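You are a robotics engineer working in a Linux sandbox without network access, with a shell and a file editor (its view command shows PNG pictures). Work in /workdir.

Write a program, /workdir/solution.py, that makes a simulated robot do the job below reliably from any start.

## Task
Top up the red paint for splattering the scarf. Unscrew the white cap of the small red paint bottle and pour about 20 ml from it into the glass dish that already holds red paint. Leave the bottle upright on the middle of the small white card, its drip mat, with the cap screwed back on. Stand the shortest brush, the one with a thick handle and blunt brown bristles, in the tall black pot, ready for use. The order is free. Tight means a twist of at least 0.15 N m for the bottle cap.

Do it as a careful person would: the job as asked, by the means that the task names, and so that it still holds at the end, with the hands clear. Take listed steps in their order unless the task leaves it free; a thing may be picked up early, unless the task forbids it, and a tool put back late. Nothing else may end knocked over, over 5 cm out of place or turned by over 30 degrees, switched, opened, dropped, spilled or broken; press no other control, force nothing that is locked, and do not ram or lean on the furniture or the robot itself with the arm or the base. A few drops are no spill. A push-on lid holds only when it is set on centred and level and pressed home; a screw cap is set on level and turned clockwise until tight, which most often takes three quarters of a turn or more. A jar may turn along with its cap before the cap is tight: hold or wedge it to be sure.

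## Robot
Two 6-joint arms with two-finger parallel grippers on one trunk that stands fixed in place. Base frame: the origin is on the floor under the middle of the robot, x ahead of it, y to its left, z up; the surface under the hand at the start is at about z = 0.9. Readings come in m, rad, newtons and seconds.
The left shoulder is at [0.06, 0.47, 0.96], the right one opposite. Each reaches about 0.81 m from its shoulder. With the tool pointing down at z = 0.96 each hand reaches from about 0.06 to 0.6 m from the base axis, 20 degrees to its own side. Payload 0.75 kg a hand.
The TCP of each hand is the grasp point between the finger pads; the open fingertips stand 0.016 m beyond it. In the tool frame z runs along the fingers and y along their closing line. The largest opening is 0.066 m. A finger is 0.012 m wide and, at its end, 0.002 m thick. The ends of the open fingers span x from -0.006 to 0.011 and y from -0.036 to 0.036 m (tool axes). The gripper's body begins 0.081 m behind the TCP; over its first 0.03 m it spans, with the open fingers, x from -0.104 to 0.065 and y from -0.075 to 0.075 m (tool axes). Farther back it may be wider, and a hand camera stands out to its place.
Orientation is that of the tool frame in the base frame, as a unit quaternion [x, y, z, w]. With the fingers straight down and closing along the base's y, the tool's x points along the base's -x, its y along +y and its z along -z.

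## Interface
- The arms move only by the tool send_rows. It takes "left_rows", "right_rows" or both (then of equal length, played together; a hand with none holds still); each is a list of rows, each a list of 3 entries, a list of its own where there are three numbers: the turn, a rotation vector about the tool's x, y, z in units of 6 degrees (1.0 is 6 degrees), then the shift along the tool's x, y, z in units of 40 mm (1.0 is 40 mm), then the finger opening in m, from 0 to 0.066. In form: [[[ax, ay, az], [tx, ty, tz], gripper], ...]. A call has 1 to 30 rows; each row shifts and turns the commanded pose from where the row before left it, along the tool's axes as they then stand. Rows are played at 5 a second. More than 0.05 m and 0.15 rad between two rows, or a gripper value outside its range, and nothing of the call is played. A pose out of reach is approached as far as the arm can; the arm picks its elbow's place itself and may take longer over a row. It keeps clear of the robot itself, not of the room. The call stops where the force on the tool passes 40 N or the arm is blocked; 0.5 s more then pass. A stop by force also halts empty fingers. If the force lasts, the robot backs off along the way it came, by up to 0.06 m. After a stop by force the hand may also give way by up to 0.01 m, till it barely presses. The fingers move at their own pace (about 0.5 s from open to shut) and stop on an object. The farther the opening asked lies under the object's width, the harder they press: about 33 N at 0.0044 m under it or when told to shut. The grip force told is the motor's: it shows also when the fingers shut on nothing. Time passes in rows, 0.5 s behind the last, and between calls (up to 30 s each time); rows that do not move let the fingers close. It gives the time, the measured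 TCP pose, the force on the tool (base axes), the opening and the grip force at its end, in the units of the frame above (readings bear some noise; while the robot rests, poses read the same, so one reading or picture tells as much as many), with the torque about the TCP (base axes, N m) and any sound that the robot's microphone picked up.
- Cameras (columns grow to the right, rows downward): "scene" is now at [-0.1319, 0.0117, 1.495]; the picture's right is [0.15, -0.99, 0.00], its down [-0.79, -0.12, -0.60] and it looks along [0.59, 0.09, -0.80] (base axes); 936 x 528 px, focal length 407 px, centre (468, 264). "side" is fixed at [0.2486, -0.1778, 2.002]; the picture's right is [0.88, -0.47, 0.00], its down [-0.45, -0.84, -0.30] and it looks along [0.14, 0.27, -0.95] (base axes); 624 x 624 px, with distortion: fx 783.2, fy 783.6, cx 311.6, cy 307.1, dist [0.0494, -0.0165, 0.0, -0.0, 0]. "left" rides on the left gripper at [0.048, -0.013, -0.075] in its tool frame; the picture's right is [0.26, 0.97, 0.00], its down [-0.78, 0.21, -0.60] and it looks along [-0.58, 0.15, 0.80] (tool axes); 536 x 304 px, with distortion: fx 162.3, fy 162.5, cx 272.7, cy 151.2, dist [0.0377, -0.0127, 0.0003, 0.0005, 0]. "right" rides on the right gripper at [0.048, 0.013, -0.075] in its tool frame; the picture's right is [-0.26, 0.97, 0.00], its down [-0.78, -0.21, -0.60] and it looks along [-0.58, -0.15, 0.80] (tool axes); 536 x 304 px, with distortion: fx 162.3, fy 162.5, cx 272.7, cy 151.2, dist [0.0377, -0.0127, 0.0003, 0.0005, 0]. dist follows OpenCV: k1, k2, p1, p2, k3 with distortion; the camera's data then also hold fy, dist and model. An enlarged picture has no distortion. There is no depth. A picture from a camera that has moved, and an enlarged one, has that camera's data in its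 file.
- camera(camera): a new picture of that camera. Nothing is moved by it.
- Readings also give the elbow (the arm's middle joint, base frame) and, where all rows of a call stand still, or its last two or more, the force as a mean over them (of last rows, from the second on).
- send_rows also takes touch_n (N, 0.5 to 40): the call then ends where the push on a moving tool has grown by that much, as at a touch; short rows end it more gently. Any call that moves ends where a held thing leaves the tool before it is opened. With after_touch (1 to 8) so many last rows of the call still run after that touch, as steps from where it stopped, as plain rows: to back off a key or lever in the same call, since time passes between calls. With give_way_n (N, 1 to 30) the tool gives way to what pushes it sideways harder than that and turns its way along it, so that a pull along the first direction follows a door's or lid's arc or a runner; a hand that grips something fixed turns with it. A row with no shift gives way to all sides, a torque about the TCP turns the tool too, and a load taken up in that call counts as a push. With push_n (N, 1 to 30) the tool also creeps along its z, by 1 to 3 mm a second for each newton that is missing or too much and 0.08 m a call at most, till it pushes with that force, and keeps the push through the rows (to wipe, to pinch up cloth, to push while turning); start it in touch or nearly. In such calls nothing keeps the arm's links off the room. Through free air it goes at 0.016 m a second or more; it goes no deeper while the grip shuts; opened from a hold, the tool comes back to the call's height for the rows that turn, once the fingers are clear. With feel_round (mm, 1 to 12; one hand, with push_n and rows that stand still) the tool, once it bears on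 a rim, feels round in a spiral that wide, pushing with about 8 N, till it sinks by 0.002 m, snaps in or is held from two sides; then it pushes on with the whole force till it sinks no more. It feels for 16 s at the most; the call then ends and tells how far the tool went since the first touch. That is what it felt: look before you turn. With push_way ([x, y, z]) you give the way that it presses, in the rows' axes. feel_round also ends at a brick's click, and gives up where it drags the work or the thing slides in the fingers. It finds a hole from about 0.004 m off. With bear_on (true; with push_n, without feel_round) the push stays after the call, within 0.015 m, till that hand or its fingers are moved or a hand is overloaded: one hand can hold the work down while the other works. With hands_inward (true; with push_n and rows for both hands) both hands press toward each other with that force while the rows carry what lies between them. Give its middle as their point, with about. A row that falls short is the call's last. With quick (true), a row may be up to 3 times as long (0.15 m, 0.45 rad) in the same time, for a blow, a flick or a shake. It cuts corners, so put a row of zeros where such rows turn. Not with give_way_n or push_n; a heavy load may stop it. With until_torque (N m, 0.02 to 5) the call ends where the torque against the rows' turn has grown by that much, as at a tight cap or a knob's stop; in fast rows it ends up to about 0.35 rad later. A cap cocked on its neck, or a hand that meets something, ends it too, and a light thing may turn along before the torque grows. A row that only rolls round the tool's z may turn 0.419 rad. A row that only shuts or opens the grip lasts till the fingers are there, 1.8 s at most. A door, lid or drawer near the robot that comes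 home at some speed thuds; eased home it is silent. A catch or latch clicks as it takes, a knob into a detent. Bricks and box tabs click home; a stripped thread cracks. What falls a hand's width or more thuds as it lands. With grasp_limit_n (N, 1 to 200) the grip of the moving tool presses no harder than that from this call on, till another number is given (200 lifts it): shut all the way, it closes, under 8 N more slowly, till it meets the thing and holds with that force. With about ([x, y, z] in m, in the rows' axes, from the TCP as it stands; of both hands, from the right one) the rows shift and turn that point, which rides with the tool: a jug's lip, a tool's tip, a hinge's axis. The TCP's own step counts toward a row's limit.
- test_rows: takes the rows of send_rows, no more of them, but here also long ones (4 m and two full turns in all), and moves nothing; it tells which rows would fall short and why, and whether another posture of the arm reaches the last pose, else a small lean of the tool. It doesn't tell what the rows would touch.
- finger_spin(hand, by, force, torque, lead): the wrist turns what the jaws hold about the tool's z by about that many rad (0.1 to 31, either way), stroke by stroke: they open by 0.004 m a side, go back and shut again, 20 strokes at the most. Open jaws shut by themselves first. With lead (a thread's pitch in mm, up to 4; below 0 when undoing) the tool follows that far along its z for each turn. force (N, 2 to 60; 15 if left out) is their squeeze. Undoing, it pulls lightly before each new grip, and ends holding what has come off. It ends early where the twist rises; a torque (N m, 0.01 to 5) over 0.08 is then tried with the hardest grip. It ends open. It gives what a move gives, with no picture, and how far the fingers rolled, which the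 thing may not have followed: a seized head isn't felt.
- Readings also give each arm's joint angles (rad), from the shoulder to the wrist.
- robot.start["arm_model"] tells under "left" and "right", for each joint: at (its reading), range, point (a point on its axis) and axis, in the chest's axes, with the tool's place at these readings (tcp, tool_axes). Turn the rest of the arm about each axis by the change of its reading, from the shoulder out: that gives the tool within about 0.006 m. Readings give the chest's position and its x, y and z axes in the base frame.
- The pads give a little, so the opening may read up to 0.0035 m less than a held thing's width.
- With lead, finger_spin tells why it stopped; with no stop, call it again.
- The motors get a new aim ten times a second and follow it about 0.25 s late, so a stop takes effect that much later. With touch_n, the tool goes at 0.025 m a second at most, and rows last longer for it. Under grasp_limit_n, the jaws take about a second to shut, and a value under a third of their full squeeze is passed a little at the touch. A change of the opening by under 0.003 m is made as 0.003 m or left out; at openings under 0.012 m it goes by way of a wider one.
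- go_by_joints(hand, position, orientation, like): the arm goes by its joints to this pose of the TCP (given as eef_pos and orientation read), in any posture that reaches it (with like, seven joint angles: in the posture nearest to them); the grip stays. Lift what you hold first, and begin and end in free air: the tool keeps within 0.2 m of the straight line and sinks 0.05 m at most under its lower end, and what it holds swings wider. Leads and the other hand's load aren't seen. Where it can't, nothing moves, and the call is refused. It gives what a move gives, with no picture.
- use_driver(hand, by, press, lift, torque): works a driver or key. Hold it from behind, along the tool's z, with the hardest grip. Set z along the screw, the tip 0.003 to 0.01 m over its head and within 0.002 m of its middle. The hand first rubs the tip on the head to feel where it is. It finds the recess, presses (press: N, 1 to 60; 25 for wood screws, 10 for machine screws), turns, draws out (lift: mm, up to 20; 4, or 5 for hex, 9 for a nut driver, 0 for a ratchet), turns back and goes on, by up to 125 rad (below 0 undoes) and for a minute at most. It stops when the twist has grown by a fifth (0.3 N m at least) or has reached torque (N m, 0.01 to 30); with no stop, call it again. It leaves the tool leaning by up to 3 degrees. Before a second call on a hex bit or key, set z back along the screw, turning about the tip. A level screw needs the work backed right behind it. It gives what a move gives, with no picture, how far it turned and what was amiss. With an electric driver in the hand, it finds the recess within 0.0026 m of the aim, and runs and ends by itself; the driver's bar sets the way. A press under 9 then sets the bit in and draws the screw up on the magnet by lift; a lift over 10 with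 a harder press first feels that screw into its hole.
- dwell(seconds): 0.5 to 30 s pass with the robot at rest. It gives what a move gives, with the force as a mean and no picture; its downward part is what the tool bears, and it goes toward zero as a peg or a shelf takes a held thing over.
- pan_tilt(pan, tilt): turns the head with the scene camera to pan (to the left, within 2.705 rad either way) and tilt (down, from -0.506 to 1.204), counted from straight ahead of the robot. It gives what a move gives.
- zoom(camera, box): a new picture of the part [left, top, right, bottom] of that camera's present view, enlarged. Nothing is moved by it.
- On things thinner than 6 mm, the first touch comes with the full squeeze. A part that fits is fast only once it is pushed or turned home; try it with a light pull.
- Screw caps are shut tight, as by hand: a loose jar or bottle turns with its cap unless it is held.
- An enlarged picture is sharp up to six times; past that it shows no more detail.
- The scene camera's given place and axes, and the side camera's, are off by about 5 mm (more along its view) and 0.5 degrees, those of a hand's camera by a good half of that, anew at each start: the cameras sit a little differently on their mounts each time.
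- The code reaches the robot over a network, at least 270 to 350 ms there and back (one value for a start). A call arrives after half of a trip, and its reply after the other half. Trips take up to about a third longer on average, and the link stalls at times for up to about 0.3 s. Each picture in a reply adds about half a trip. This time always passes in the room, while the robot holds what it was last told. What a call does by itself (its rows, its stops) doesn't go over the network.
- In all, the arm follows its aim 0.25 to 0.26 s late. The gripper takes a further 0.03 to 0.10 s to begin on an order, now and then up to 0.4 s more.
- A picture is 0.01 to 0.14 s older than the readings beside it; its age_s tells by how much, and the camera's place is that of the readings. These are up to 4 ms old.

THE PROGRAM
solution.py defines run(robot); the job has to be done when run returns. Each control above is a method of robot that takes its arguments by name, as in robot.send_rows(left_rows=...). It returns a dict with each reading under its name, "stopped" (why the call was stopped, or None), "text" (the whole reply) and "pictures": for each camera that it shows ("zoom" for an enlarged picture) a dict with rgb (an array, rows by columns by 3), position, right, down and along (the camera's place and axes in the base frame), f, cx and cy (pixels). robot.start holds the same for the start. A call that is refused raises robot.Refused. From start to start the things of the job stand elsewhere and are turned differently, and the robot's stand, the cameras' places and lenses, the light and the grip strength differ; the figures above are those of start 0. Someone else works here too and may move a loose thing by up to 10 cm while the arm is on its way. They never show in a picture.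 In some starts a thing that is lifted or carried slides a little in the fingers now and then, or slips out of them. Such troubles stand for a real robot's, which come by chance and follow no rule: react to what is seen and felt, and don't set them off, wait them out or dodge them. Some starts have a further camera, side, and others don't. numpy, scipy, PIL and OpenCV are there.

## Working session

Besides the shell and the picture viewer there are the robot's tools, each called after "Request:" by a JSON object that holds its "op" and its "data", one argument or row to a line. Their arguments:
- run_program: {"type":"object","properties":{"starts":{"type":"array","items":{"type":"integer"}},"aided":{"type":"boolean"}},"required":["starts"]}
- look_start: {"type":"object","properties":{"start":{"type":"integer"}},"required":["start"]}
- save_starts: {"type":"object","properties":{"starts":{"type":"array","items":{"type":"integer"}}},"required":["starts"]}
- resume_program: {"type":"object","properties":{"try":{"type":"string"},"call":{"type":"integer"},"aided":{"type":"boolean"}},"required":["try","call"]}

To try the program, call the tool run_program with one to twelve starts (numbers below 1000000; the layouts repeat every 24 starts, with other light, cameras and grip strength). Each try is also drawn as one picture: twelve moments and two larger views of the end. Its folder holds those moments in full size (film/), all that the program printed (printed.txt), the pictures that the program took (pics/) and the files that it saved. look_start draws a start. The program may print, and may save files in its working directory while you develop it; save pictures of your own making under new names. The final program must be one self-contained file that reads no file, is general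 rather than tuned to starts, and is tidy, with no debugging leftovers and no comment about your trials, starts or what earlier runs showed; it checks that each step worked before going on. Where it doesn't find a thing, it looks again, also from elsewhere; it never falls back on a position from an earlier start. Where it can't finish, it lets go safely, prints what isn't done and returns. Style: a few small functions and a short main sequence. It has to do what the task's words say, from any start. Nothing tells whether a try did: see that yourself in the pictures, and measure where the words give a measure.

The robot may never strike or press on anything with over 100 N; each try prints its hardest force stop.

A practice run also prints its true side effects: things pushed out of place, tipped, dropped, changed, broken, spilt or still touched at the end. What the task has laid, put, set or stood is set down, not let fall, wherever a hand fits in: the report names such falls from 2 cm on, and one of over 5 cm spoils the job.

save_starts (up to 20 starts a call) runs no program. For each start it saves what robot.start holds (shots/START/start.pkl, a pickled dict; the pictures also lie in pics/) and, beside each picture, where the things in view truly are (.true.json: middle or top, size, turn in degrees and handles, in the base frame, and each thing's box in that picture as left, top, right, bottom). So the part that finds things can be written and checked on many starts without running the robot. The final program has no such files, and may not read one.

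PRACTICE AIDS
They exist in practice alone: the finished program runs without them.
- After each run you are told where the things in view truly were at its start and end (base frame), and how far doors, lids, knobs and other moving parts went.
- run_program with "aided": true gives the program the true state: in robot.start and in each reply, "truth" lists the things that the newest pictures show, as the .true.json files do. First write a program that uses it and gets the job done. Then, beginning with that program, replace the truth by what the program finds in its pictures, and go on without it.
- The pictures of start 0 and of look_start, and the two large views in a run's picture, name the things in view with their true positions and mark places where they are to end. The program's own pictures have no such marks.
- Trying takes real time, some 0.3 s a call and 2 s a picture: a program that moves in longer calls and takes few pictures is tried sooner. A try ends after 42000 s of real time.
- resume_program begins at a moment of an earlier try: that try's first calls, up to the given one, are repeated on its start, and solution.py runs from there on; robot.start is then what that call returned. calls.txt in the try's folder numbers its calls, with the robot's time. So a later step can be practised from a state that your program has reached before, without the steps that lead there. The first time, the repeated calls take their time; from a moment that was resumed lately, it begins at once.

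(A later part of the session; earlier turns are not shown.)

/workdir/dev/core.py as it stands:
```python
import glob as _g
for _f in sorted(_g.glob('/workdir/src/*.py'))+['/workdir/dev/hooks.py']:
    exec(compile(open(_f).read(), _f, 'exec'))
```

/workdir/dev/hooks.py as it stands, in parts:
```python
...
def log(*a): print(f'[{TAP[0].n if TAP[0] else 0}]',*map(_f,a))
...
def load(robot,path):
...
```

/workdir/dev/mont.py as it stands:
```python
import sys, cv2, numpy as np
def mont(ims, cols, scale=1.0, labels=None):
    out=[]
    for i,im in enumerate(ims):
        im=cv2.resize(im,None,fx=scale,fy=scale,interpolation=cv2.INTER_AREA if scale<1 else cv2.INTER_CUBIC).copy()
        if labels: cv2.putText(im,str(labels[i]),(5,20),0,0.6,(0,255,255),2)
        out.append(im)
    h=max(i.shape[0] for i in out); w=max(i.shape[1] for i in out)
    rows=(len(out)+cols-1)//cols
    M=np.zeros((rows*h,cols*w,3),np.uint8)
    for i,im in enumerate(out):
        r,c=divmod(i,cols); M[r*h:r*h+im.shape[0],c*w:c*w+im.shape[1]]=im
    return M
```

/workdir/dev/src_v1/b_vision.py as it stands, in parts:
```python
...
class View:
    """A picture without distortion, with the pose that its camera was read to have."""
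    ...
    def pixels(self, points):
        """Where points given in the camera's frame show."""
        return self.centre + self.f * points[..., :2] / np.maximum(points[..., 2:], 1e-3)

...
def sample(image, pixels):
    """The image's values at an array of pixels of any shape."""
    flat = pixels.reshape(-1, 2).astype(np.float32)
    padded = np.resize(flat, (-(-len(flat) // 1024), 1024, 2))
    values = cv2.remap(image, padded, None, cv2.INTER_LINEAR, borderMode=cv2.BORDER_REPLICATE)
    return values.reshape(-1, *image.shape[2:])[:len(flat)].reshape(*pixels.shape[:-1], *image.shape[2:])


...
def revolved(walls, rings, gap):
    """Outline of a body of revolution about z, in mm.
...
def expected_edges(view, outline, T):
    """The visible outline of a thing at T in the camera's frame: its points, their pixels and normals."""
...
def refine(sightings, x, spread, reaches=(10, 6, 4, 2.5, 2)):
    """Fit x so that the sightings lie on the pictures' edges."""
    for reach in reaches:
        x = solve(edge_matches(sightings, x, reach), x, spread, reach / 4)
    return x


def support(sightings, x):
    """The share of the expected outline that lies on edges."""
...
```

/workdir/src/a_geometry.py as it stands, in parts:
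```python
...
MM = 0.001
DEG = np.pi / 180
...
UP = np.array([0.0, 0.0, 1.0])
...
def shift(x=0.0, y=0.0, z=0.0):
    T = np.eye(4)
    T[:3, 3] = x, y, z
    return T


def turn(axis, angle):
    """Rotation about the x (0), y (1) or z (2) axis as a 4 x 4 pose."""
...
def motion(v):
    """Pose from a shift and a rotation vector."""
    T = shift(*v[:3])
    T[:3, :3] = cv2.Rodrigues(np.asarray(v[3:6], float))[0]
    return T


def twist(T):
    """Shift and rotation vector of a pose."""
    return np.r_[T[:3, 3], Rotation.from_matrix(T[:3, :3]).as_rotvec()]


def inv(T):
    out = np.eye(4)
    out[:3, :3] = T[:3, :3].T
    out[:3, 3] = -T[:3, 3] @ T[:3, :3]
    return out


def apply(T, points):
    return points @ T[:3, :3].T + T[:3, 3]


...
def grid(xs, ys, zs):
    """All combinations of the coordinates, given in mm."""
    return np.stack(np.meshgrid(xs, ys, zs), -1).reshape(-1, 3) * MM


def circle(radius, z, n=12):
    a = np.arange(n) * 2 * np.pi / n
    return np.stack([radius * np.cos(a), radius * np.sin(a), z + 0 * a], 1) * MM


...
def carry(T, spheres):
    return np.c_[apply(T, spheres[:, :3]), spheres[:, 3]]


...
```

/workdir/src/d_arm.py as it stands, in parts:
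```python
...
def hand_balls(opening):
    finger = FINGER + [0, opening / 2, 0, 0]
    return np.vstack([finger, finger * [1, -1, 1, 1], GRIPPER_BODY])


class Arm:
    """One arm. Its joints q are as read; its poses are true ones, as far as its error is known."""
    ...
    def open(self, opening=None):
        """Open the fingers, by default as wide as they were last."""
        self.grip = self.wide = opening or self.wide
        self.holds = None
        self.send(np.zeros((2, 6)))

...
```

View /workdir/dev/m.png

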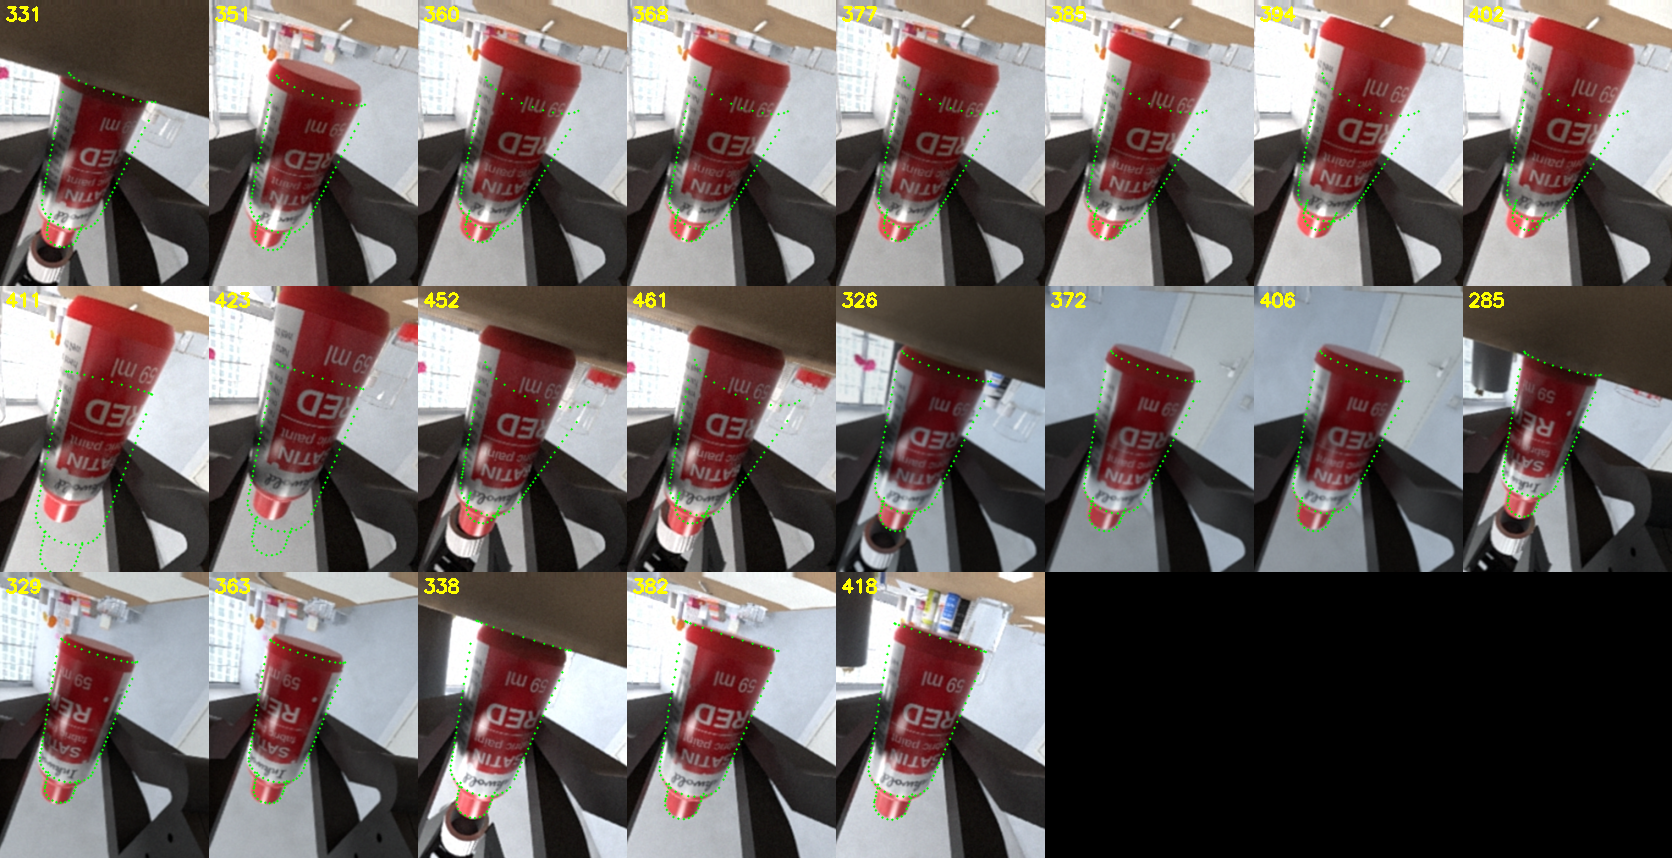

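```bash
cd /workdir/dev; cat > t20.py <<'EOF'
from core import *
import json,glob,sys,time
from mont import mont
def pic(f):
    d=json.load(open(f[:-4]+'.json')); d['rgb']=cv2.imread(f)[...,::-1].copy()
    if 'dist' in d: d['dist']=np.array(d['dist'],float)
    return d
SL=np.array(list(product(np.arange(-12,30,1.0)*MM,np.arange(-14,15,1.5)*MM,np.arange(-20,21,2)*DEG)))
def mats(P): return np.array([shift(x,0,z)@turn(1,s) for x,z,s in P])
COARSE=mats(SL)
# x faces the camera
PAIRS=[(grid(0,[-12,0,12],2),grid(0,[-12,0,12],-4.5)),
       (grid(3,[-15.5,15.5],[2,4]),grid(3,[-18,18],[2,4])),
       (grid(0,[-8.5,8.5],[92,97]),grid(0,[-12,12],[92,97])),
       (grid(9.5,[-3,3],91),grid(9.5,[-3,3],97)),
       (grid(16,[-4,4],70),grid(16.5,[-4,4],63))]
OUT=revolved([(17, 1, 17, 65), (10.2, 78, 10.2, 93)], [(10.2, 94.3, 1), (16.9, 65.6, 0), (16.4, 0.3, -1)], 3)
ims=[];lab=[]
for run in sys.argv[1:]:
    cell=load(None,glob.glob(f'/workdir/runs/{run}/c*_pour.pkl')[0]); arm=cell.left
    st=pickle.load(open(f'/workdir/shots/{int(run.split("start")[1])}/start.pkl','rb'))
    class R: start=st
    C=inv(Arm(R,'left').read)@View(st['pictures']['left']).read@motion(arm.error[9:])
    fs=sorted(glob.glob(f'/workdir/runs/{run}/pics/*_left.png'))
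    n=int(glob.glob(f'/workdir/runs/{run}/c*_pour.pkl')[0].split('/c')[-1][:4])
    fs=[f for f in fs if int(f.split('/')[-1][:3])>n+25][:12]
    H=turn(1,-np.pi/2)@shift(z=-.04); eye=apply(inv(H),C[:3,3]); H=H@turn(2,np.arctan2(eye[1],eye[0]))
    log(run,'in_hand',twist(arm.in_hand@inv(H))[:3]/MM,apply(arm.in_hand,UP*.04)/MM,arm.in_hand[:3,2])
    for f in fs:
        v=View(pic(f)); t0=time.time(); v.pose=C; v.blockers=carry(inv(C),hand_balls(.029))+[0,0,0,.002]; v.blockers=v.blockers[v.blockers[:,2]>v.blockers[:,3]+.005]
        l=np.log(cv2.GaussianBlur(v.rgb,(0,0),1.5).astype(np.float32)+6); red=np.clip((l[...,0]-l[...,1]-0.25)/0.7,0,1)
        T=inv(C)@COARSE@H
        def at(p): return sample(red,v.pixels(p@T[:,:3,:3].transpose(0,2,1)+T[:,None,:3,3])).mean(1)
        parts=np.array([at(a)-at(b) for a,b in PAIRS]); sc=parts.mean(0)-0.1*abs(SL[:,2]); k=sc.argmax()
        g=COARSE[k]@H
        s=[(v,OUT,lambda x: inv(C)@motion(x)@g)]
        x=refine(s,np.zeros(6),np.array([.002,.001,.002,.01,.03,.01]),(5,3,2)); P=motion(x)@g
        log(f[-12:-9],SL[k]/MM,parts[:,k],apply(P,UP*.04)/MM,P[:3,2],support(s,x),time.time()-t0)
        im=v.rgb[...,::-1].copy()
        for a in expected_edges(v,OUT,inv(C)@P)[1]: cv2.circle(im,tuple(np.round(a).astype(int)),2,(0,255,0),-1)
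        ims.append(im[:520,400:780]); lab.append(f[-12:-9])
cv2.imwrite('m.png',mont(ims[:12]+ims[12::3],8,.55,lab[:12]+lab[12::3]))
EOF
python t20.py 025_start4 025_start3 025_start5 025_start6
```

```text
[0] 025_start4 in_hand [ 0.1  2.6 -5.2] [ 0.1  2.6 -5.2] [-1.     0.005 -0.013]
[0] 331 [  -4.    -0.5 -104.7] [0.99  0.365 0.802 0.41  0.548] [-4.3  0.4 -0.5] [-0.993 -0.002 -0.114] 0.4632 0.05608
[0] 351 [  0.   -5.  -34.9] [0.978 0.86  0.805 0.717 0.777] [ 0.5 -0.2 -6.1] [-1.    -0.005 -0.014] 0.567 0.06293
[0] 360 [  8.   -5.  -34.9] [1.    0.817 0.786 0.795 0.591] [ 7.9  0.3 -5.3] [-0.999 -0.017 -0.04 ] 0.6329 0.06165
[0] 368 [  8.   -5.  -34.9] [1.    0.841 0.809 0.814 0.582] [ 7.8  0.7 -4.6] [-1.    -0.007 -0.022] 0.4375 0.07033
[0] 377 [ 9.  -9.5 34.9] [1.    0.361 0.774 0.829 0.924] [ 9.2 -0.3 -9.2] [-0.999  0.002  0.045] 0.4343 0.07581
[0] 385 [  9.   -5.  -34.9] [1.    0.923 0.834 0.772 0.655] [ 8.9  0.5 -5. ] [-0.999 -0.017 -0.041] 0.6076 0.06542
[0] 394 [ 13.   -5.  -69.8] [1.    0.975 0.719 0.817 0.707] [13.3  0.2 -5.7] [-0.999 -0.015 -0.045] 0.6914 0.06488
[0] 402 [ 13.   -5.  -69.8] [1.    0.965 0.735 0.829 0.696] [13.3  0.3 -5.4] [-0.999 -0.018 -0.05 ] 0.6914 0.125
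[0] 411 [ 15.   -5.  -69.8] [1.    0.949 0.715 0.858 0.581] [14.8  0.2 -4.4] [-0.997 -0.015 -0.073] 0.5422 0.133
[0] 423 [ 18.   -6.5 -34.9] [0.655 0.888 0.628 0.44  0.422] [17.9  0.1 -6. ] [-0.999 -0.015 -0.043] 0.7632 0.09786
[0] 452 [   7.    -5.  -174.5] [1.    0.829 0.603 0.437 0.513] [ 7.7  0.  -5.9] [-0.99  -0.007 -0.138] 0.7037 0.06402
[0] 461 [   7.    -5.  -139.6] [1.    0.746 0.639 0.451 0.444] [ 7.7  0.  -5.7] [-0.991 -0.007 -0.132] 0.7284 0.06958
[0] 025_start3 in_hand [ 0.7  0.1 -4.2] [ 0.7  0.1 -4.2] [-1.    -0.002 -0.006]
[0] 326 [ -1.   -0.5 -69.8] [0.985 0.605 0.35  0.47  0.609] [-1.3 -0.3 -0.6] [-0.999 -0.012 -0.044] 0.6598 0.08773
[0] 346 [ -1.    1.  -69.8] [1.    0.831 0.807 0.5   0.428] [-1.6 -0.4 -0.7] [-1.    -0.005 -0.027] 0.5979 0.1258
[0] 354 [ -1.    1.  -69.8] [1.    0.784 0.797 0.492 0.406] [-1.6 -0.3 -0.5] [-0.999 -0.009 -0.031] 0.6289 0.1147
[0] 363 [ -1.    1.  -69.8] [1.    0.801 0.793 0.498 0.401] [-1.1 -0.2 -0.4] [-0.999 -0.007 -0.035] 0.5052 0.1583
[0] 372 [ -1.    1.  -69.8] [1.    0.802 0.805 0.5   0.428] [-1.4 -0.2 -0.3] [-0.999 -0.007 -0.037] 0.4845 0.1115
[0] 380 [ -1.    1.  -69.8] [1.    0.775 0.791 0.498 0.415] [-1.5 -0.4 -0.8] [-1.    -0.005 -0.028] 0.5876 0.05727
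[0] 389 [ -1.    1.  -69.8] [1.    0.77  0.811 0.498 0.42 ] [-1.2 -0.2 -0.5] [-0.999 -0.008 -0.036] 0.4948 0.05003
[0] 397 [ -1.    1.  -69.8] [1.    0.803 0.813 0.493 0.395] [-1.1 -0.2 -0.4] [-0.999 -0.007 -0.037] 0.4639 0.05455
[0] 406 [ -1.    1.  -69.8] [1.    0.804 0.83  0.5   0.417] [-1.1 -0.1 -0.2] [-0.999 -0.008 -0.043] 0.5258 0.1273
[0] 414 [ -1.    1.  -69.8] [1.    0.818 0.811 0.5   0.404] [-1.1 -0.2 -0.5] [-0.999 -0.007 -0.039] 0.4742 0.06198
[0] 423 [ -1.    1.  -69.8] [1.    0.828 0.812 0.499 0.412] [-1.1 -0.2 -0.5] [-0.999 -0.007 -0.038] 0.4948 0.0481
[0] 435 [ -1.    1.  -69.8] [1.    0.893 0.484 0.431 0.309] [-0.897 -0.473 -0.695] [-0.999 -0.009 -0.037] 0.567 0.06986
[0] 025_start5 in_hand [ 0.7  1.8 -0.8] [ 0.7  1.8 -0.8] [-1.     0.012 -0.024]
[0] 285 [  -2.     1.  -104.7] [0.942 0.344 0.757 0.373 0.567] [-2.7  0.4  2. ] [-0.99   0.002 -0.144] 0.5955 0.05607
[0] 303 [ -1.    1.  -69.8] [1.    0.445 0.816 0.664 0.661] [-0.938  0.777 -0.049] [-0.999  0.003 -0.048] 0.5714 0.05693
[0] 312 [ -1.   -0.5 -34.9] [1.    0.321 0.815 0.606 0.74 ] [-1.1  0.8  0.1] [-0.999  0.002 -0.047] 0.6264 0.05631
[0] 320 [  0.   -2.  -34.9] [1.    0.222 0.783 0.524 0.874] [ 0.431  0.707 -1.004] [-0.999  0.002 -0.047] 0.5326 0.07091
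[0] 329 [ -1.   -0.5 -34.9] [1.    0.328 0.811 0.586 0.723] [-1.1  0.8  0. ] [-0.999  0.003 -0.045] 0.6264 0.06513
[0] 338 [  0.   -2.  -34.9] [1.    0.236 0.788 0.538 0.9  ] [ 1.1  0.5 -1.7] [-0.999  0.006 -0.04 ] 0.7033 0.06895
[0] 346 [ -1.   -0.5 -34.9] [1.    0.321 0.813 0.588 0.738] [-1.2  0.8  0.1] [-0.999  0.004 -0.043] 0.5604 0.07036
[0] 355 [ -1.   -0.5 -34.9] [1.    0.305 0.802 0.587 0.762] [-1.1  0.8  0. ] [-0.999  0.004 -0.044] 0.5934 0.07086
[0] 363 [ -1.   -0.5 -34.9] [1.    0.317 0.793 0.567 0.782] [-1.2  0.8  0.1] [-0.999  0.003 -0.041] 0.6154 0.0702
[0] 372 [ -1.   -0.5 -34.9] [1.    0.317 0.787 0.551 0.756] [-1.3  0.8  0.2] [-0.999  0.003 -0.042] 0.6264 0.07304
[0] 380 [ -1.   -0.5 -34.9] [1.    0.311 0.777 0.56  0.751] [-1.2  0.8  0.1] [-0.999  0.003 -0.041] 0.6044 0.06404
[0] 391 [ -1.   -0.5 -34.9] [1.    0.31  0.746 0.365 0.51 ] [-1.1  0.7 -0.1] [-0.999  0.004 -0.038] 0.5714 0.0568
[0] 025_start6 in_hand [ 0.444 -0.346 -0.678] [ 0.444 -0.346 -0.678] [-0.999 -0.002 -0.049]
[0] 338 [  -4.     2.5 -139.6] [0.96  0.377 0.449 0.355 0.659] [-4.1  0.1  3.4] [-0.991 -0.006 -0.136] 0.5286 0.1543
[0] 356 [ -4.    1.  -34.9] [1.    0.173 0.912 0.695 0.959] [-4.  -0.3  0.6] [-0.999  0.003 -0.033] 0.4839 0.118
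[0] 365 [  -3.     4.  -104.7] [1.    0.562 0.864 0.662 0.584] [-2.3 -0.1  3.4] [-0.994  0.    -0.112] 0.5417 0.1462
[0] 373 [ -5.    2.5 -69.8] [0.991 0.327 0.874 0.588 0.884] [-5.1  0.9  3.5] [-0.997 -0.014 -0.081] 0.5843 0.1332
[0] 382 [  -3.     4.  -104.7] [1.    0.598 0.855 0.672 0.58 ] [-2.3 -0.2  3.4] [-0.994  0.004 -0.112] 0.4595 0.1003
[0] 390 [  -3.     4.  -104.7] [1.    0.598 0.867 0.631 0.565] [-2.6 -0.1  3.5] [-0.994  0.004 -0.111] 0.4583 0.09285
[0] 399 [  -2.     4.  -139.6] [1.    0.715 0.795 0.696 0.595] [-1.7 -0.2  3.5] [-0.992  0.004 -0.123] 0.5811 0.0534
[0] 407 [  -3.     4.  -104.7] [1.    0.629 0.864 0.629 0.582] [-2.6  0.1  4.2] [-0.992  0.001 -0.126] 0.5278 0.05296
[0] 418 [  -3.     4.  -104.7] [1.    0.621 0.788 0.353 0.312] [-2.6 -0.2  3.6] [-0.994  0.009 -0.112] 0.5 0.04502
[0] 446 [  -4.     2.5 -104.7] [0.983 0.323 0.75  0.339 0.547] [-3.7  0.4  2.4] [-0.997 -0.01  -0.08 ] 0.5 0.06047
[0] 455 [  -3.     2.5 -104.7] [0.985 0.377 0.76  0.394 0.521] [-3.   0.3  2. ] [-0.997 -0.008 -0.078] 0.5114 0.0674
[0] 464 [ -3.    1.  -69.8] [0.957 0.173 0.496 0.    1.   ] [-3.3  0.2  1.9] [-0.998 -0.002 -0.061] 0.4719 0.04816
```

View /workdir/dev/m.png

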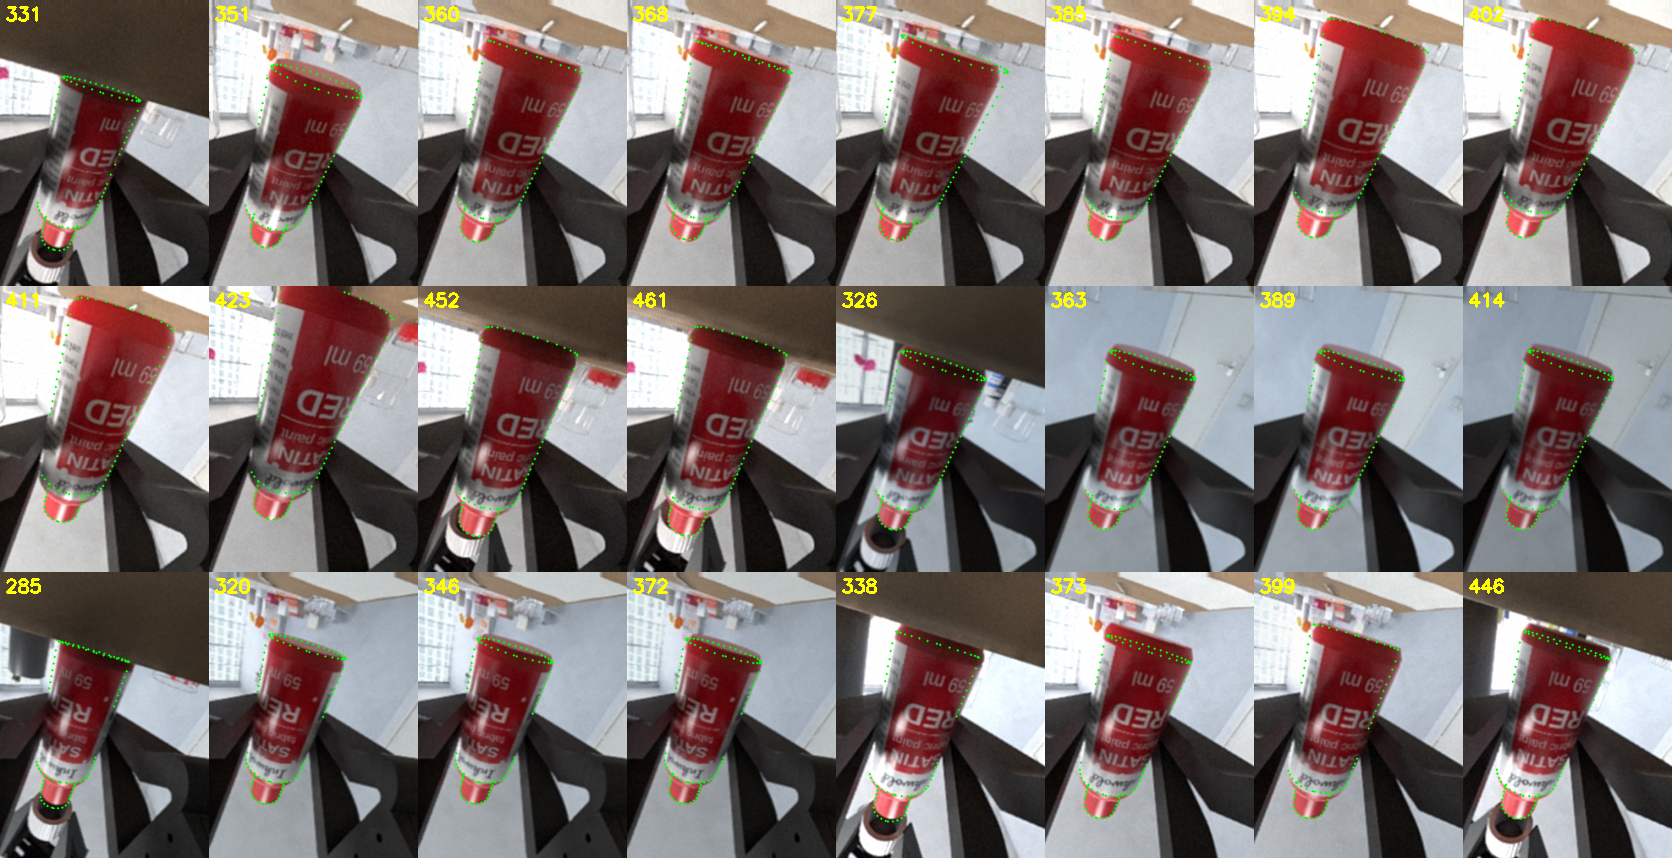

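```bash
cd /workdir; wc -l src/*.py dev/*.py; cat src/a_geometry.py src/b_vision.py
```

```text
   166 src/a_geometry.py
   191 src/b_vision.py
    78 src/c_things.py
   164 src/d_arm.py
   307 src/e_cell.py
   110 src/f_moves.py
   135 src/g_brush.py
    79 src/h_bottle.py
   148 src/i_cap.py
    97 src/j_pour.py
    65 src/k_main.py
     8 dev/build.py
     3 dev/core.py
    43 dev/core_old.py
    22 dev/e1.py
    17 dev/e2.py
    32 dev/e3.py
    34 dev/e4.py
    35 dev/e5.py
    36 dev/e6.py
    15 dev/e7.py
    15 dev/e8.py
    57 dev/efit.py
     7 dev/fm.py
    71 dev/hooks.py
    53 dev/lib0.py
     7 dev/m1.py
    13 dev/mont.py
    21 dev/off.py
     8 dev/pm.py
    15 dev/t1.py
    17 dev/t10.py
    20 dev/t11.py
    32 dev/t12.py
    17 dev/t13.py
    16 dev/t14.py
    11 dev/t15.py
    11 dev/t16.py
    17 dev/t17.py
    40 dev/t18.py
    39 dev/t19.py
    17 dev/t2.py
    42 dev/t20.py
    12 dev/t3.py
     6 dev/t4.py
     9 dev/t5.py
     8 dev/t6.py
     6 dev/t7.py
    12 dev/t8.py
    16 dev/t9.py
  2400 total
from contextlib import closing, suppress
from copy import copy
from itertools import product

import cv2
import numpy as np
from scipy.spatial.distance import cdist
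from scipy.spatial.transform import Rotation

# ---------------------------------------------------------------- geometry

MM = 0.001
DEG = np.pi / 180
TABLE = 0.9
UP = np.array([0.0, 0.0, 1.0])


def unit(v):
    return v / np.linalg.norm(v, axis=-1, keepdims=True)


def shift(x=0.0, y=0.0, z=0.0):
    T = np.eye(4)
    T[:3, 3] = x, y, z
    return T


def turn(axis, angle):
    """Rotation about the x (0), y (1) or z (2) axis as a 4 x 4 pose."""
    T, i, j = np.eye(4), (axis + 1) % 3, (axis + 2) % 3
    T[i, i] = T[j, j] = np.cos(angle)
    T[j, i] = np.sin(angle)
    T[i, j] = -T[j, i]
    return T


def motion(v):
    """Pose from a shift and a rotation vector."""
    T = shift(*v[:3])
    T[:3, :3] = cv2.Rodrigues(np.asarray(v[3:6], float))[0]
    return T


def twist(T):
    """Shift and rotation vector of a pose."""
    return np.r_[T[:3, 3], Rotation.from_matrix(T[:3, :3]).as_rotvec()]


def inv(T):
    out = np.eye(4)
    out[:3, :3] = T[:3, :3].T
    out[:3, 3] = -T[:3, 3] @ T[:3, :3]
    return out


def apply(T, points):
    return points @ T[:3, :3].T + T[:3, 3]


def angle_between(a, b):
    return np.arccos(np.clip(unit(a) @ unit(b), -1, 1))


def apart(A, B):
    """The distance between two poses, seen from above."""
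    return np.linalg.norm(A[:2, 3] - B[:2, 3])


def between(A, B, step, turn_step):
    """Poses on the straight way from A (left out) to B."""
    v = twist(inv(A) @ B)
    n = int(max(1, np.ceil(np.linalg.norm(v[:3]) / step), np.ceil(np.linalg.norm(v[3:]) / turn_step)))
    return [A @ motion(v * (i + 1) / n) for i in range(n)]


def above(T, height):
    return shift(z=height) @ T


def behind(T, distance):
    return T @ shift(z=-distance)


def upright(T, place):
    """The pose stood upright at a place, without turning it about the vertical."""
    return shift(*place[:3, 3]) @ turn(2, np.arctan2(T[1, 0] - T[0, 1], T[0, 0] + T[1, 1]))


def grid(xs, ys, zs):
    """All combinations of the coordinates, given in mm."""
    return np.stack(np.meshgrid(xs, ys, zs), -1).reshape(-1, 3) * MM


def circle(radius, z, n=12):
    a = np.arange(n) * 2 * np.pi / n
    return np.stack([radius * np.cos(a), radius * np.sin(a), z + 0 * a], 1) * MM


def balls(points, radius):
    return np.c_[points, np.full(len(points), radius * MM)]


def carry(T, spheres):
    return np.c_[apply(T, spheres[:, :3]), spheres[:, 3]]


def gaps(spheres, cylinders):
    """Distances between balls and upright cylinders (x, y, radius, top)."""
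    side = np.linalg.norm(spheres[:, None, :2] - cylinders[:, :2], axis=2) - cylinders[:, 2]
    over = spheres[:, 2:3] - cylinders[:, 3]
    return np.where((side > 0) & (over > 0), np.hypot(side, over), np.maximum(side, over)) - spheres[:, 3:]


def ball_gap(a, b):
    return (cdist(a[:, :3], b[:, :3]) - a[:, 3:] - b[:, 3]).min()


# ---------------------------------------------------------------- kinematics

SIGN = {"left": -1, "right": 1}
UPPER_ARM, FOREARM, HAND, ELBOW_OFFSET = 0.3059, 0.3, 0.1998, 0.1966
JOINT_LOW = np.array([-3.054, -1.815, 0.035, -3.054, -1.833, -3.054])
JOINT_HIGH = np.array([3.054, 1.222, 3.106, 3.054, 2.199, 3.054])
LINK_TO_TOOL = turn(1, np.pi / 2)


def shoulder(hand):
    return np.array([0.06, -0.47 * SIGN[hand], 0.96])


def tool_pose(point, heading, pitch, roll=0.0):
    """TCP at the point, the fingers pointing along the heading and down by the pitch."""
    return shift(*point) @ turn(2, heading) @ turn(1, pitch) @ turn(0, roll) @ LINK_TO_TOOL


def bearing(hand, point):
    d = point[:2] - shoulder(hand)[:2]
    return np.arctan2(d[1], d[0])


def links(hand, q):
    """Elbow and wrist points and the tool's pose for six joint angles."""
    s = SIGN[hand]
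    base = shift(*shoulder(hand)) @ turn(2, s * q[0])
    elbow = base @ turn(1, q[1] + ELBOW_OFFSET) @ shift(z=UPPER_ARM)
    wrist = elbow @ turn(1, q[2] - ELBOW_OFFSET - np.pi / 2) @ shift(FOREARM)
    tool = wrist @ turn(0, s * q[3]) @ turn(1, q[4]) @ turn(0, s * q[5]) @ shift(HAND) @ LINK_TO_TOOL
    return elbow[:3, 3], wrist[:3, 3], tool


def postures(hand, T):
    """The joint angles, elbow up, that put the tool at T."""
    w = T[:3, 3] - HAND * T[:3, 2] - shoulder(hand)
    d = np.linalg.norm(w)
    if not 0.1 < d < UPPER_ARM + FOREARM:
        return []
    yaw, lean = np.arctan2(w[1], w[0]), np.arctan2(np.hypot(w[0], w[1]), w[2])
    upper = lean - np.arccos((UPPER_ARM**2 + d * d - FOREARM**2) / (2 * UPPER_ARM * d)) - ELBOW_OFFSET
    fore = lean + np.arccos((FOREARM**2 + d * d - UPPER_ARM**2) / (2 * FOREARM * d))
    W = (turn(2, yaw) @ turn(1, fore - np.pi / 2)).T @ T @ LINK_TO_TOOL.T
    s, bend = SIGN[hand], np.arccos(np.clip(W[0, 0], -1, 1))
    found = [np.array([s * yaw, upper, fore - upper, s * np.arctan2(f * W[1, 0], -f * W[2, 0]), f * bend,
                       s * np.arctan2(f * W[0, 1], f * W[0, 2])]) for f in (1, -1)]
    return [q for q in found if (q > JOINT_LOW).all() and (q < JOINT_HIGH).all()]


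# ---------------------------------------------------------------- pictures

class View:
    """A picture without distortion, with the pose that its camera was read to have."""

    def __init__(self, picture):
        rgb, self.f = picture["rgb"], picture["f"]
        self.centre = np.array([picture["cx"], picture["cy"]]) - 0.5
        if "dist" in picture:
            lens = np.array([[self.f, 0, self.centre[0]], [0, picture["fy"], self.centre[1]], [0, 0, 1]])
            self.f, self.centre = 2 * self.f, 2 * self.centre
            ideal = np.array([[self.f, 0, self.centre[0]], [0, self.f, self.centre[1]], [0, 0, 1]])
            size = 2 * rgb.shape[1], 2 * rgb.shape[0]
            maps = cv2.initUndistortRectifyMap(lens, picture["dist"], None, ideal, size, cv2.CV_32FC1)
            rgb = cv2.remap(rgb, *maps, cv2.INTER_CUBIC, borderMode=cv2.BORDER_REPLICATE)
        self.rgb = rgb
        self.size = np.array(rgb.shape[1::-1])
        self.lab = cv2.GaussianBlur(cv2.cvtColor(rgb, cv2.COLOR_RGB2LAB).astype(np.float32), (0, 0), 1.1)
        u, _, v = np.linalg.svd(np.stack([picture["right"], picture["down"], picture["along"]], 1))
        self.read = shift(*picture["position"])
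        self.read[:3, :3] = u @ v
        self.pose = self.read
        self.blockers = np.zeros((0, 4))

    def pixels(self, points):
        """Where points given in the camera's frame show."""
        return self.centre + self.f * points[..., :2] / np.maximum(points[..., 2:], 1e-3)

    def project(self, points):
        return self.pixels(apply(inv(self.pose), points))

    def inside(self, pixels, border=4):
        return ((pixels > border) & (pixels < self.size - 1 - border)).all(-1)

    def hidden(self, points):
        """Which points, given in the camera's frame, lie behind one of the blocking balls."""
        centres, radii = self.blockers[:, :3], self.blockers[:, 3]
        along = unit(points) @ centres.T
        near = (centres ** 2).sum(1) - along ** 2 < radii ** 2
        return (near & (along > 0) & (along < np.linalg.norm(points, axis=1)[:, None])).any(1)


def sample(image, pixels):
    """The image's values at an array of pixels of any shape."""
    flat = pixels.reshape(-1, 2).astype(np.float32)
    padded = np.resize(flat, (-(-len(flat) // 1024), 1024, 2))
    values = cv2.remap(image, padded, None, cv2.INTER_LINEAR, borderMode=cv2.BORDER_REPLICATE)
    return values.reshape(-1, *image.shape[2:])[:len(flat)].reshape(*pixels.shape[:-1], *image.shape[2:])


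# ---------------------------------------------------------------- outlines and their fit to edges

def segment(a, b, gap):
    """Points along an edge, each with the edge's direction."""
    a, b = np.array(a, float), np.array(b, float)
    t = np.linspace(0.05, 0.95, max(3, int(np.linalg.norm(b - a) / gap)))[:, None]
    return np.hstack([a + (b - a) * t, np.tile(unit(b - a), (len(t), 1))])


def polygon(corners, gap):
    edges = np.vstack([segment(a, b, gap) for a, b in zip(corners, np.roll(corners, 1, 0))])
    return lambda eye: edges


def revolved(walls, rings, gap):
    """Outline of a body of revolution about z, in mm.

    A wall is (r0, z0, r1, z1). A ring is (r, z, face): its near half always shows, and its far half
    from above where face is 1 or from below where it is -1.
    """
    def outline(eye):
        eye, parts = eye / MM, []
        towards, distance = np.arctan2(eye[1], eye[0]), max(np.hypot(eye[0], eye[1]), 1e-6)
        for r0, z0, r1, z1 in walls:
            grazing = (r0 + (r1 - r0) / (z1 - z0) * (eye[2] - z0)) / distance
            if abs(grazing) < 0.95:
                for a in towards + np.arccos(grazing) * np.array([1, -1]):
                    c, s = np.cos(a), np.sin(a)
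                    parts.append(segment([r0 * c, r0 * s, z0], [r1 * c, r1 * s, z1], gap))
        for r, z, face in rings:
            a = np.arange(0, 2 * np.pi, gap / r)
            a = a[(distance * np.cos(a - towards) > r) | (face * (eye[2] - z) > 0)]
            parts.append(np.stack([r * np.cos(a), r * np.sin(a), z + 0 * a, -np.sin(a), np.cos(a), 0 * a], 1))
        return np.vstack(parts) * [MM, MM, MM, 1, 1, 1]
    return outline


def placed(outline, T):
    """The outline of a thing that is fixed at T in another frame."""
    def moved(eye):
        edges = outline(apply(inv(T), eye))
        return np.hstack([apply(T, edges[:, :3]), edges[:, 3:] @ T[:3, :3].T])
    return moved


def expected_edges(view, outline, T):
    """The visible outline of a thing at T in the camera's frame: its points, their pixels and normals."""
    edges = outline(inv(T)[:3, 3])
    points = apply(T, edges[:, :3])
    pixels = view.pixels(points)
    along = view.pixels(points + 1e-4 * edges[:, 3:] @ T[:3, :3].T) - pixels + 1e-12
    keep = (points[:, 2] > 0.02) & view.inside(pixels) & ~view.hidden(points)
    return edges[keep, :3], pixels[keep], unit(along[keep])[:, ::-1] * [1, -1]


def best_overlay(view, pixels, normals, reach, roll):
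    """The pixels shifted by up to reach and turned by up to roll so that they lie on the most edges."""
    gradient = np.dstack([cv2.Sobel(view.lab, -1, 1, 0), cv2.Sobel(view.lab, -1, 0, 1)]) / 8
    steps = np.arange(-int(reach / 2), int(reach / 2) + 1) * 2
    moves = np.stack(np.meshgrid(steps, steps), -1).reshape(-1, 1, 2)
    few = slice(None, None, 1 + len(pixels) // 120)
    middle, best = pixels.mean(0), (-1, pixels)
    turns = int(roll * np.linalg.norm(pixels - middle, axis=1).max() / 4)
    for angle in np.linspace(-roll, roll, 2 * turns + 1) if turns else [0]:
        turned = (pixels - middle) @ turn(2, angle)[:2, :2].T + middle
        at = np.clip(np.round(turned[few] + moves).astype(int), 0, view.size - 1)
        g = gradient[at[..., 1], at[..., 0]]
        across = np.linalg.norm(g[..., :3] * normals[few, :1] + g[..., 3:] * normals[few, 1:], axis=-1)
        score = (across / (across + 4)).mean(1)
        if score.max() > best[0]:
            best = score.max(), turned + moves[score.argmax()]
    return best[1]


def nearest_edges(view, pixels, normals, reach):
    """The marked edge near each pixel along its normal, and whether there is one."""
    steps = np.arange(-reach - 1, reach + 1.01, 0.5)
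    line = sample(view.lab, pixels[:, None] + steps[:, None] * normals[:, None])
    g, steps = np.linalg.norm(line[:, 2:] - line[:, :-2], axis=-1), steps[2:-2]
    a, b, c = g[:, :-2], g[:, 1:-1], g[:, 2:]
    merit = ((b >= a) & (b >= c) & (b > 1.5)) * np.sqrt(b) * np.exp(-(steps / reach) ** 2)
    pick = np.arange(len(g)), merit.argmax(1)
    a, b, c = a[pick], b[pick], c[pick]
    offset = steps[pick[1]] + np.clip(0.25 * (a - c) / np.minimum(a - 2 * b + c, -1e-6), -0.25, 0.25)
    return pixels + offset[:, None] * normals, merit[pick] > 0


def solve(matches, x, spread, noise):
    """Robust least squares: a match is (view, place, points, pixels, normals), x has a prior around zero."""
    def misses(x):
        return np.concatenate([[0]] + [((view.pixels(apply(place(x), points)) - pixels) * normals).sum(1)
                                       for view, place, points, pixels, normals in matches if len(points)])
    r = misses(x)
    J = np.stack([(misses(x + 1e-3 * s) - r) / 1e-3 for s in np.diag(spread)], 1) / noise
    r, z, dz = r / noise, x / spread, np.zeros(len(x))
    for _ in range(8):
        weighted = J.T / (1 + (r + J @ dz) ** 2) / 4
        dz = -np.linalg.solve(weighted @ J + np.eye(len(x)), weighted @ r + z)
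    return x + dz * spread


def overlay_matches(sightings, x, reach, roll=0.0):
    """Matches that pull the sightings of one view, as a whole, to where they fit the picture best."""
    view = sightings[0][0]
    found = [expected_edges(view, outline, place(x)) for _, outline, place in sightings]
    pixels, normals = (np.vstack([f[k] for f in found]) for k in (1, 2))
    if len(pixels) < 10:
        return []
    moved = np.split(best_overlay(view, pixels, normals, reach, roll), np.cumsum([len(f[0]) for f in found]))
    return [(view, s[2], f[0], m, f[2]) for s, f, m in zip(sightings, found, moved)]


def edge_matches(sightings, x, reach):
    """For each (view, outline, place(x)) the match of its outline with the picture's edges within reach."""
    matches = []
    for view, outline, place in sightings:
        points, pixels, normals = expected_edges(view, outline, place(x))
        edges, ok = nearest_edges(view, pixels, normals, reach) if len(points) else (pixels, slice(0))
        matches.append((view, place, points[ok], edges[ok], normals[ok]))
    return matches


def refine(sightings, x, spread, reaches=(10, 6, 4, 2.5, 2)):
    """Fit x so that the sightings lie on the pictures' edges."""
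    for reach in reaches:
        x = solve(edge_matches(sightings, x, reach), x, spread, reach / 4)
    return x


def support(sightings, x):
    """The share of the expected outline that lies on edges."""
    hits = [np.zeros(0, bool)]
    for view, outline, place in sightings:
        _, pixels, normals = expected_edges(view, outline, place(x))
        if len(pixels):
            edges, ok = nearest_edges(view, pixels, normals, 3)
            hits.append(ok & (np.linalg.norm(edges - pixels, axis=1) < 1.5))
    hits = np.concatenate(hits)
    return hits.sum() / max(len(hits), 30)
```

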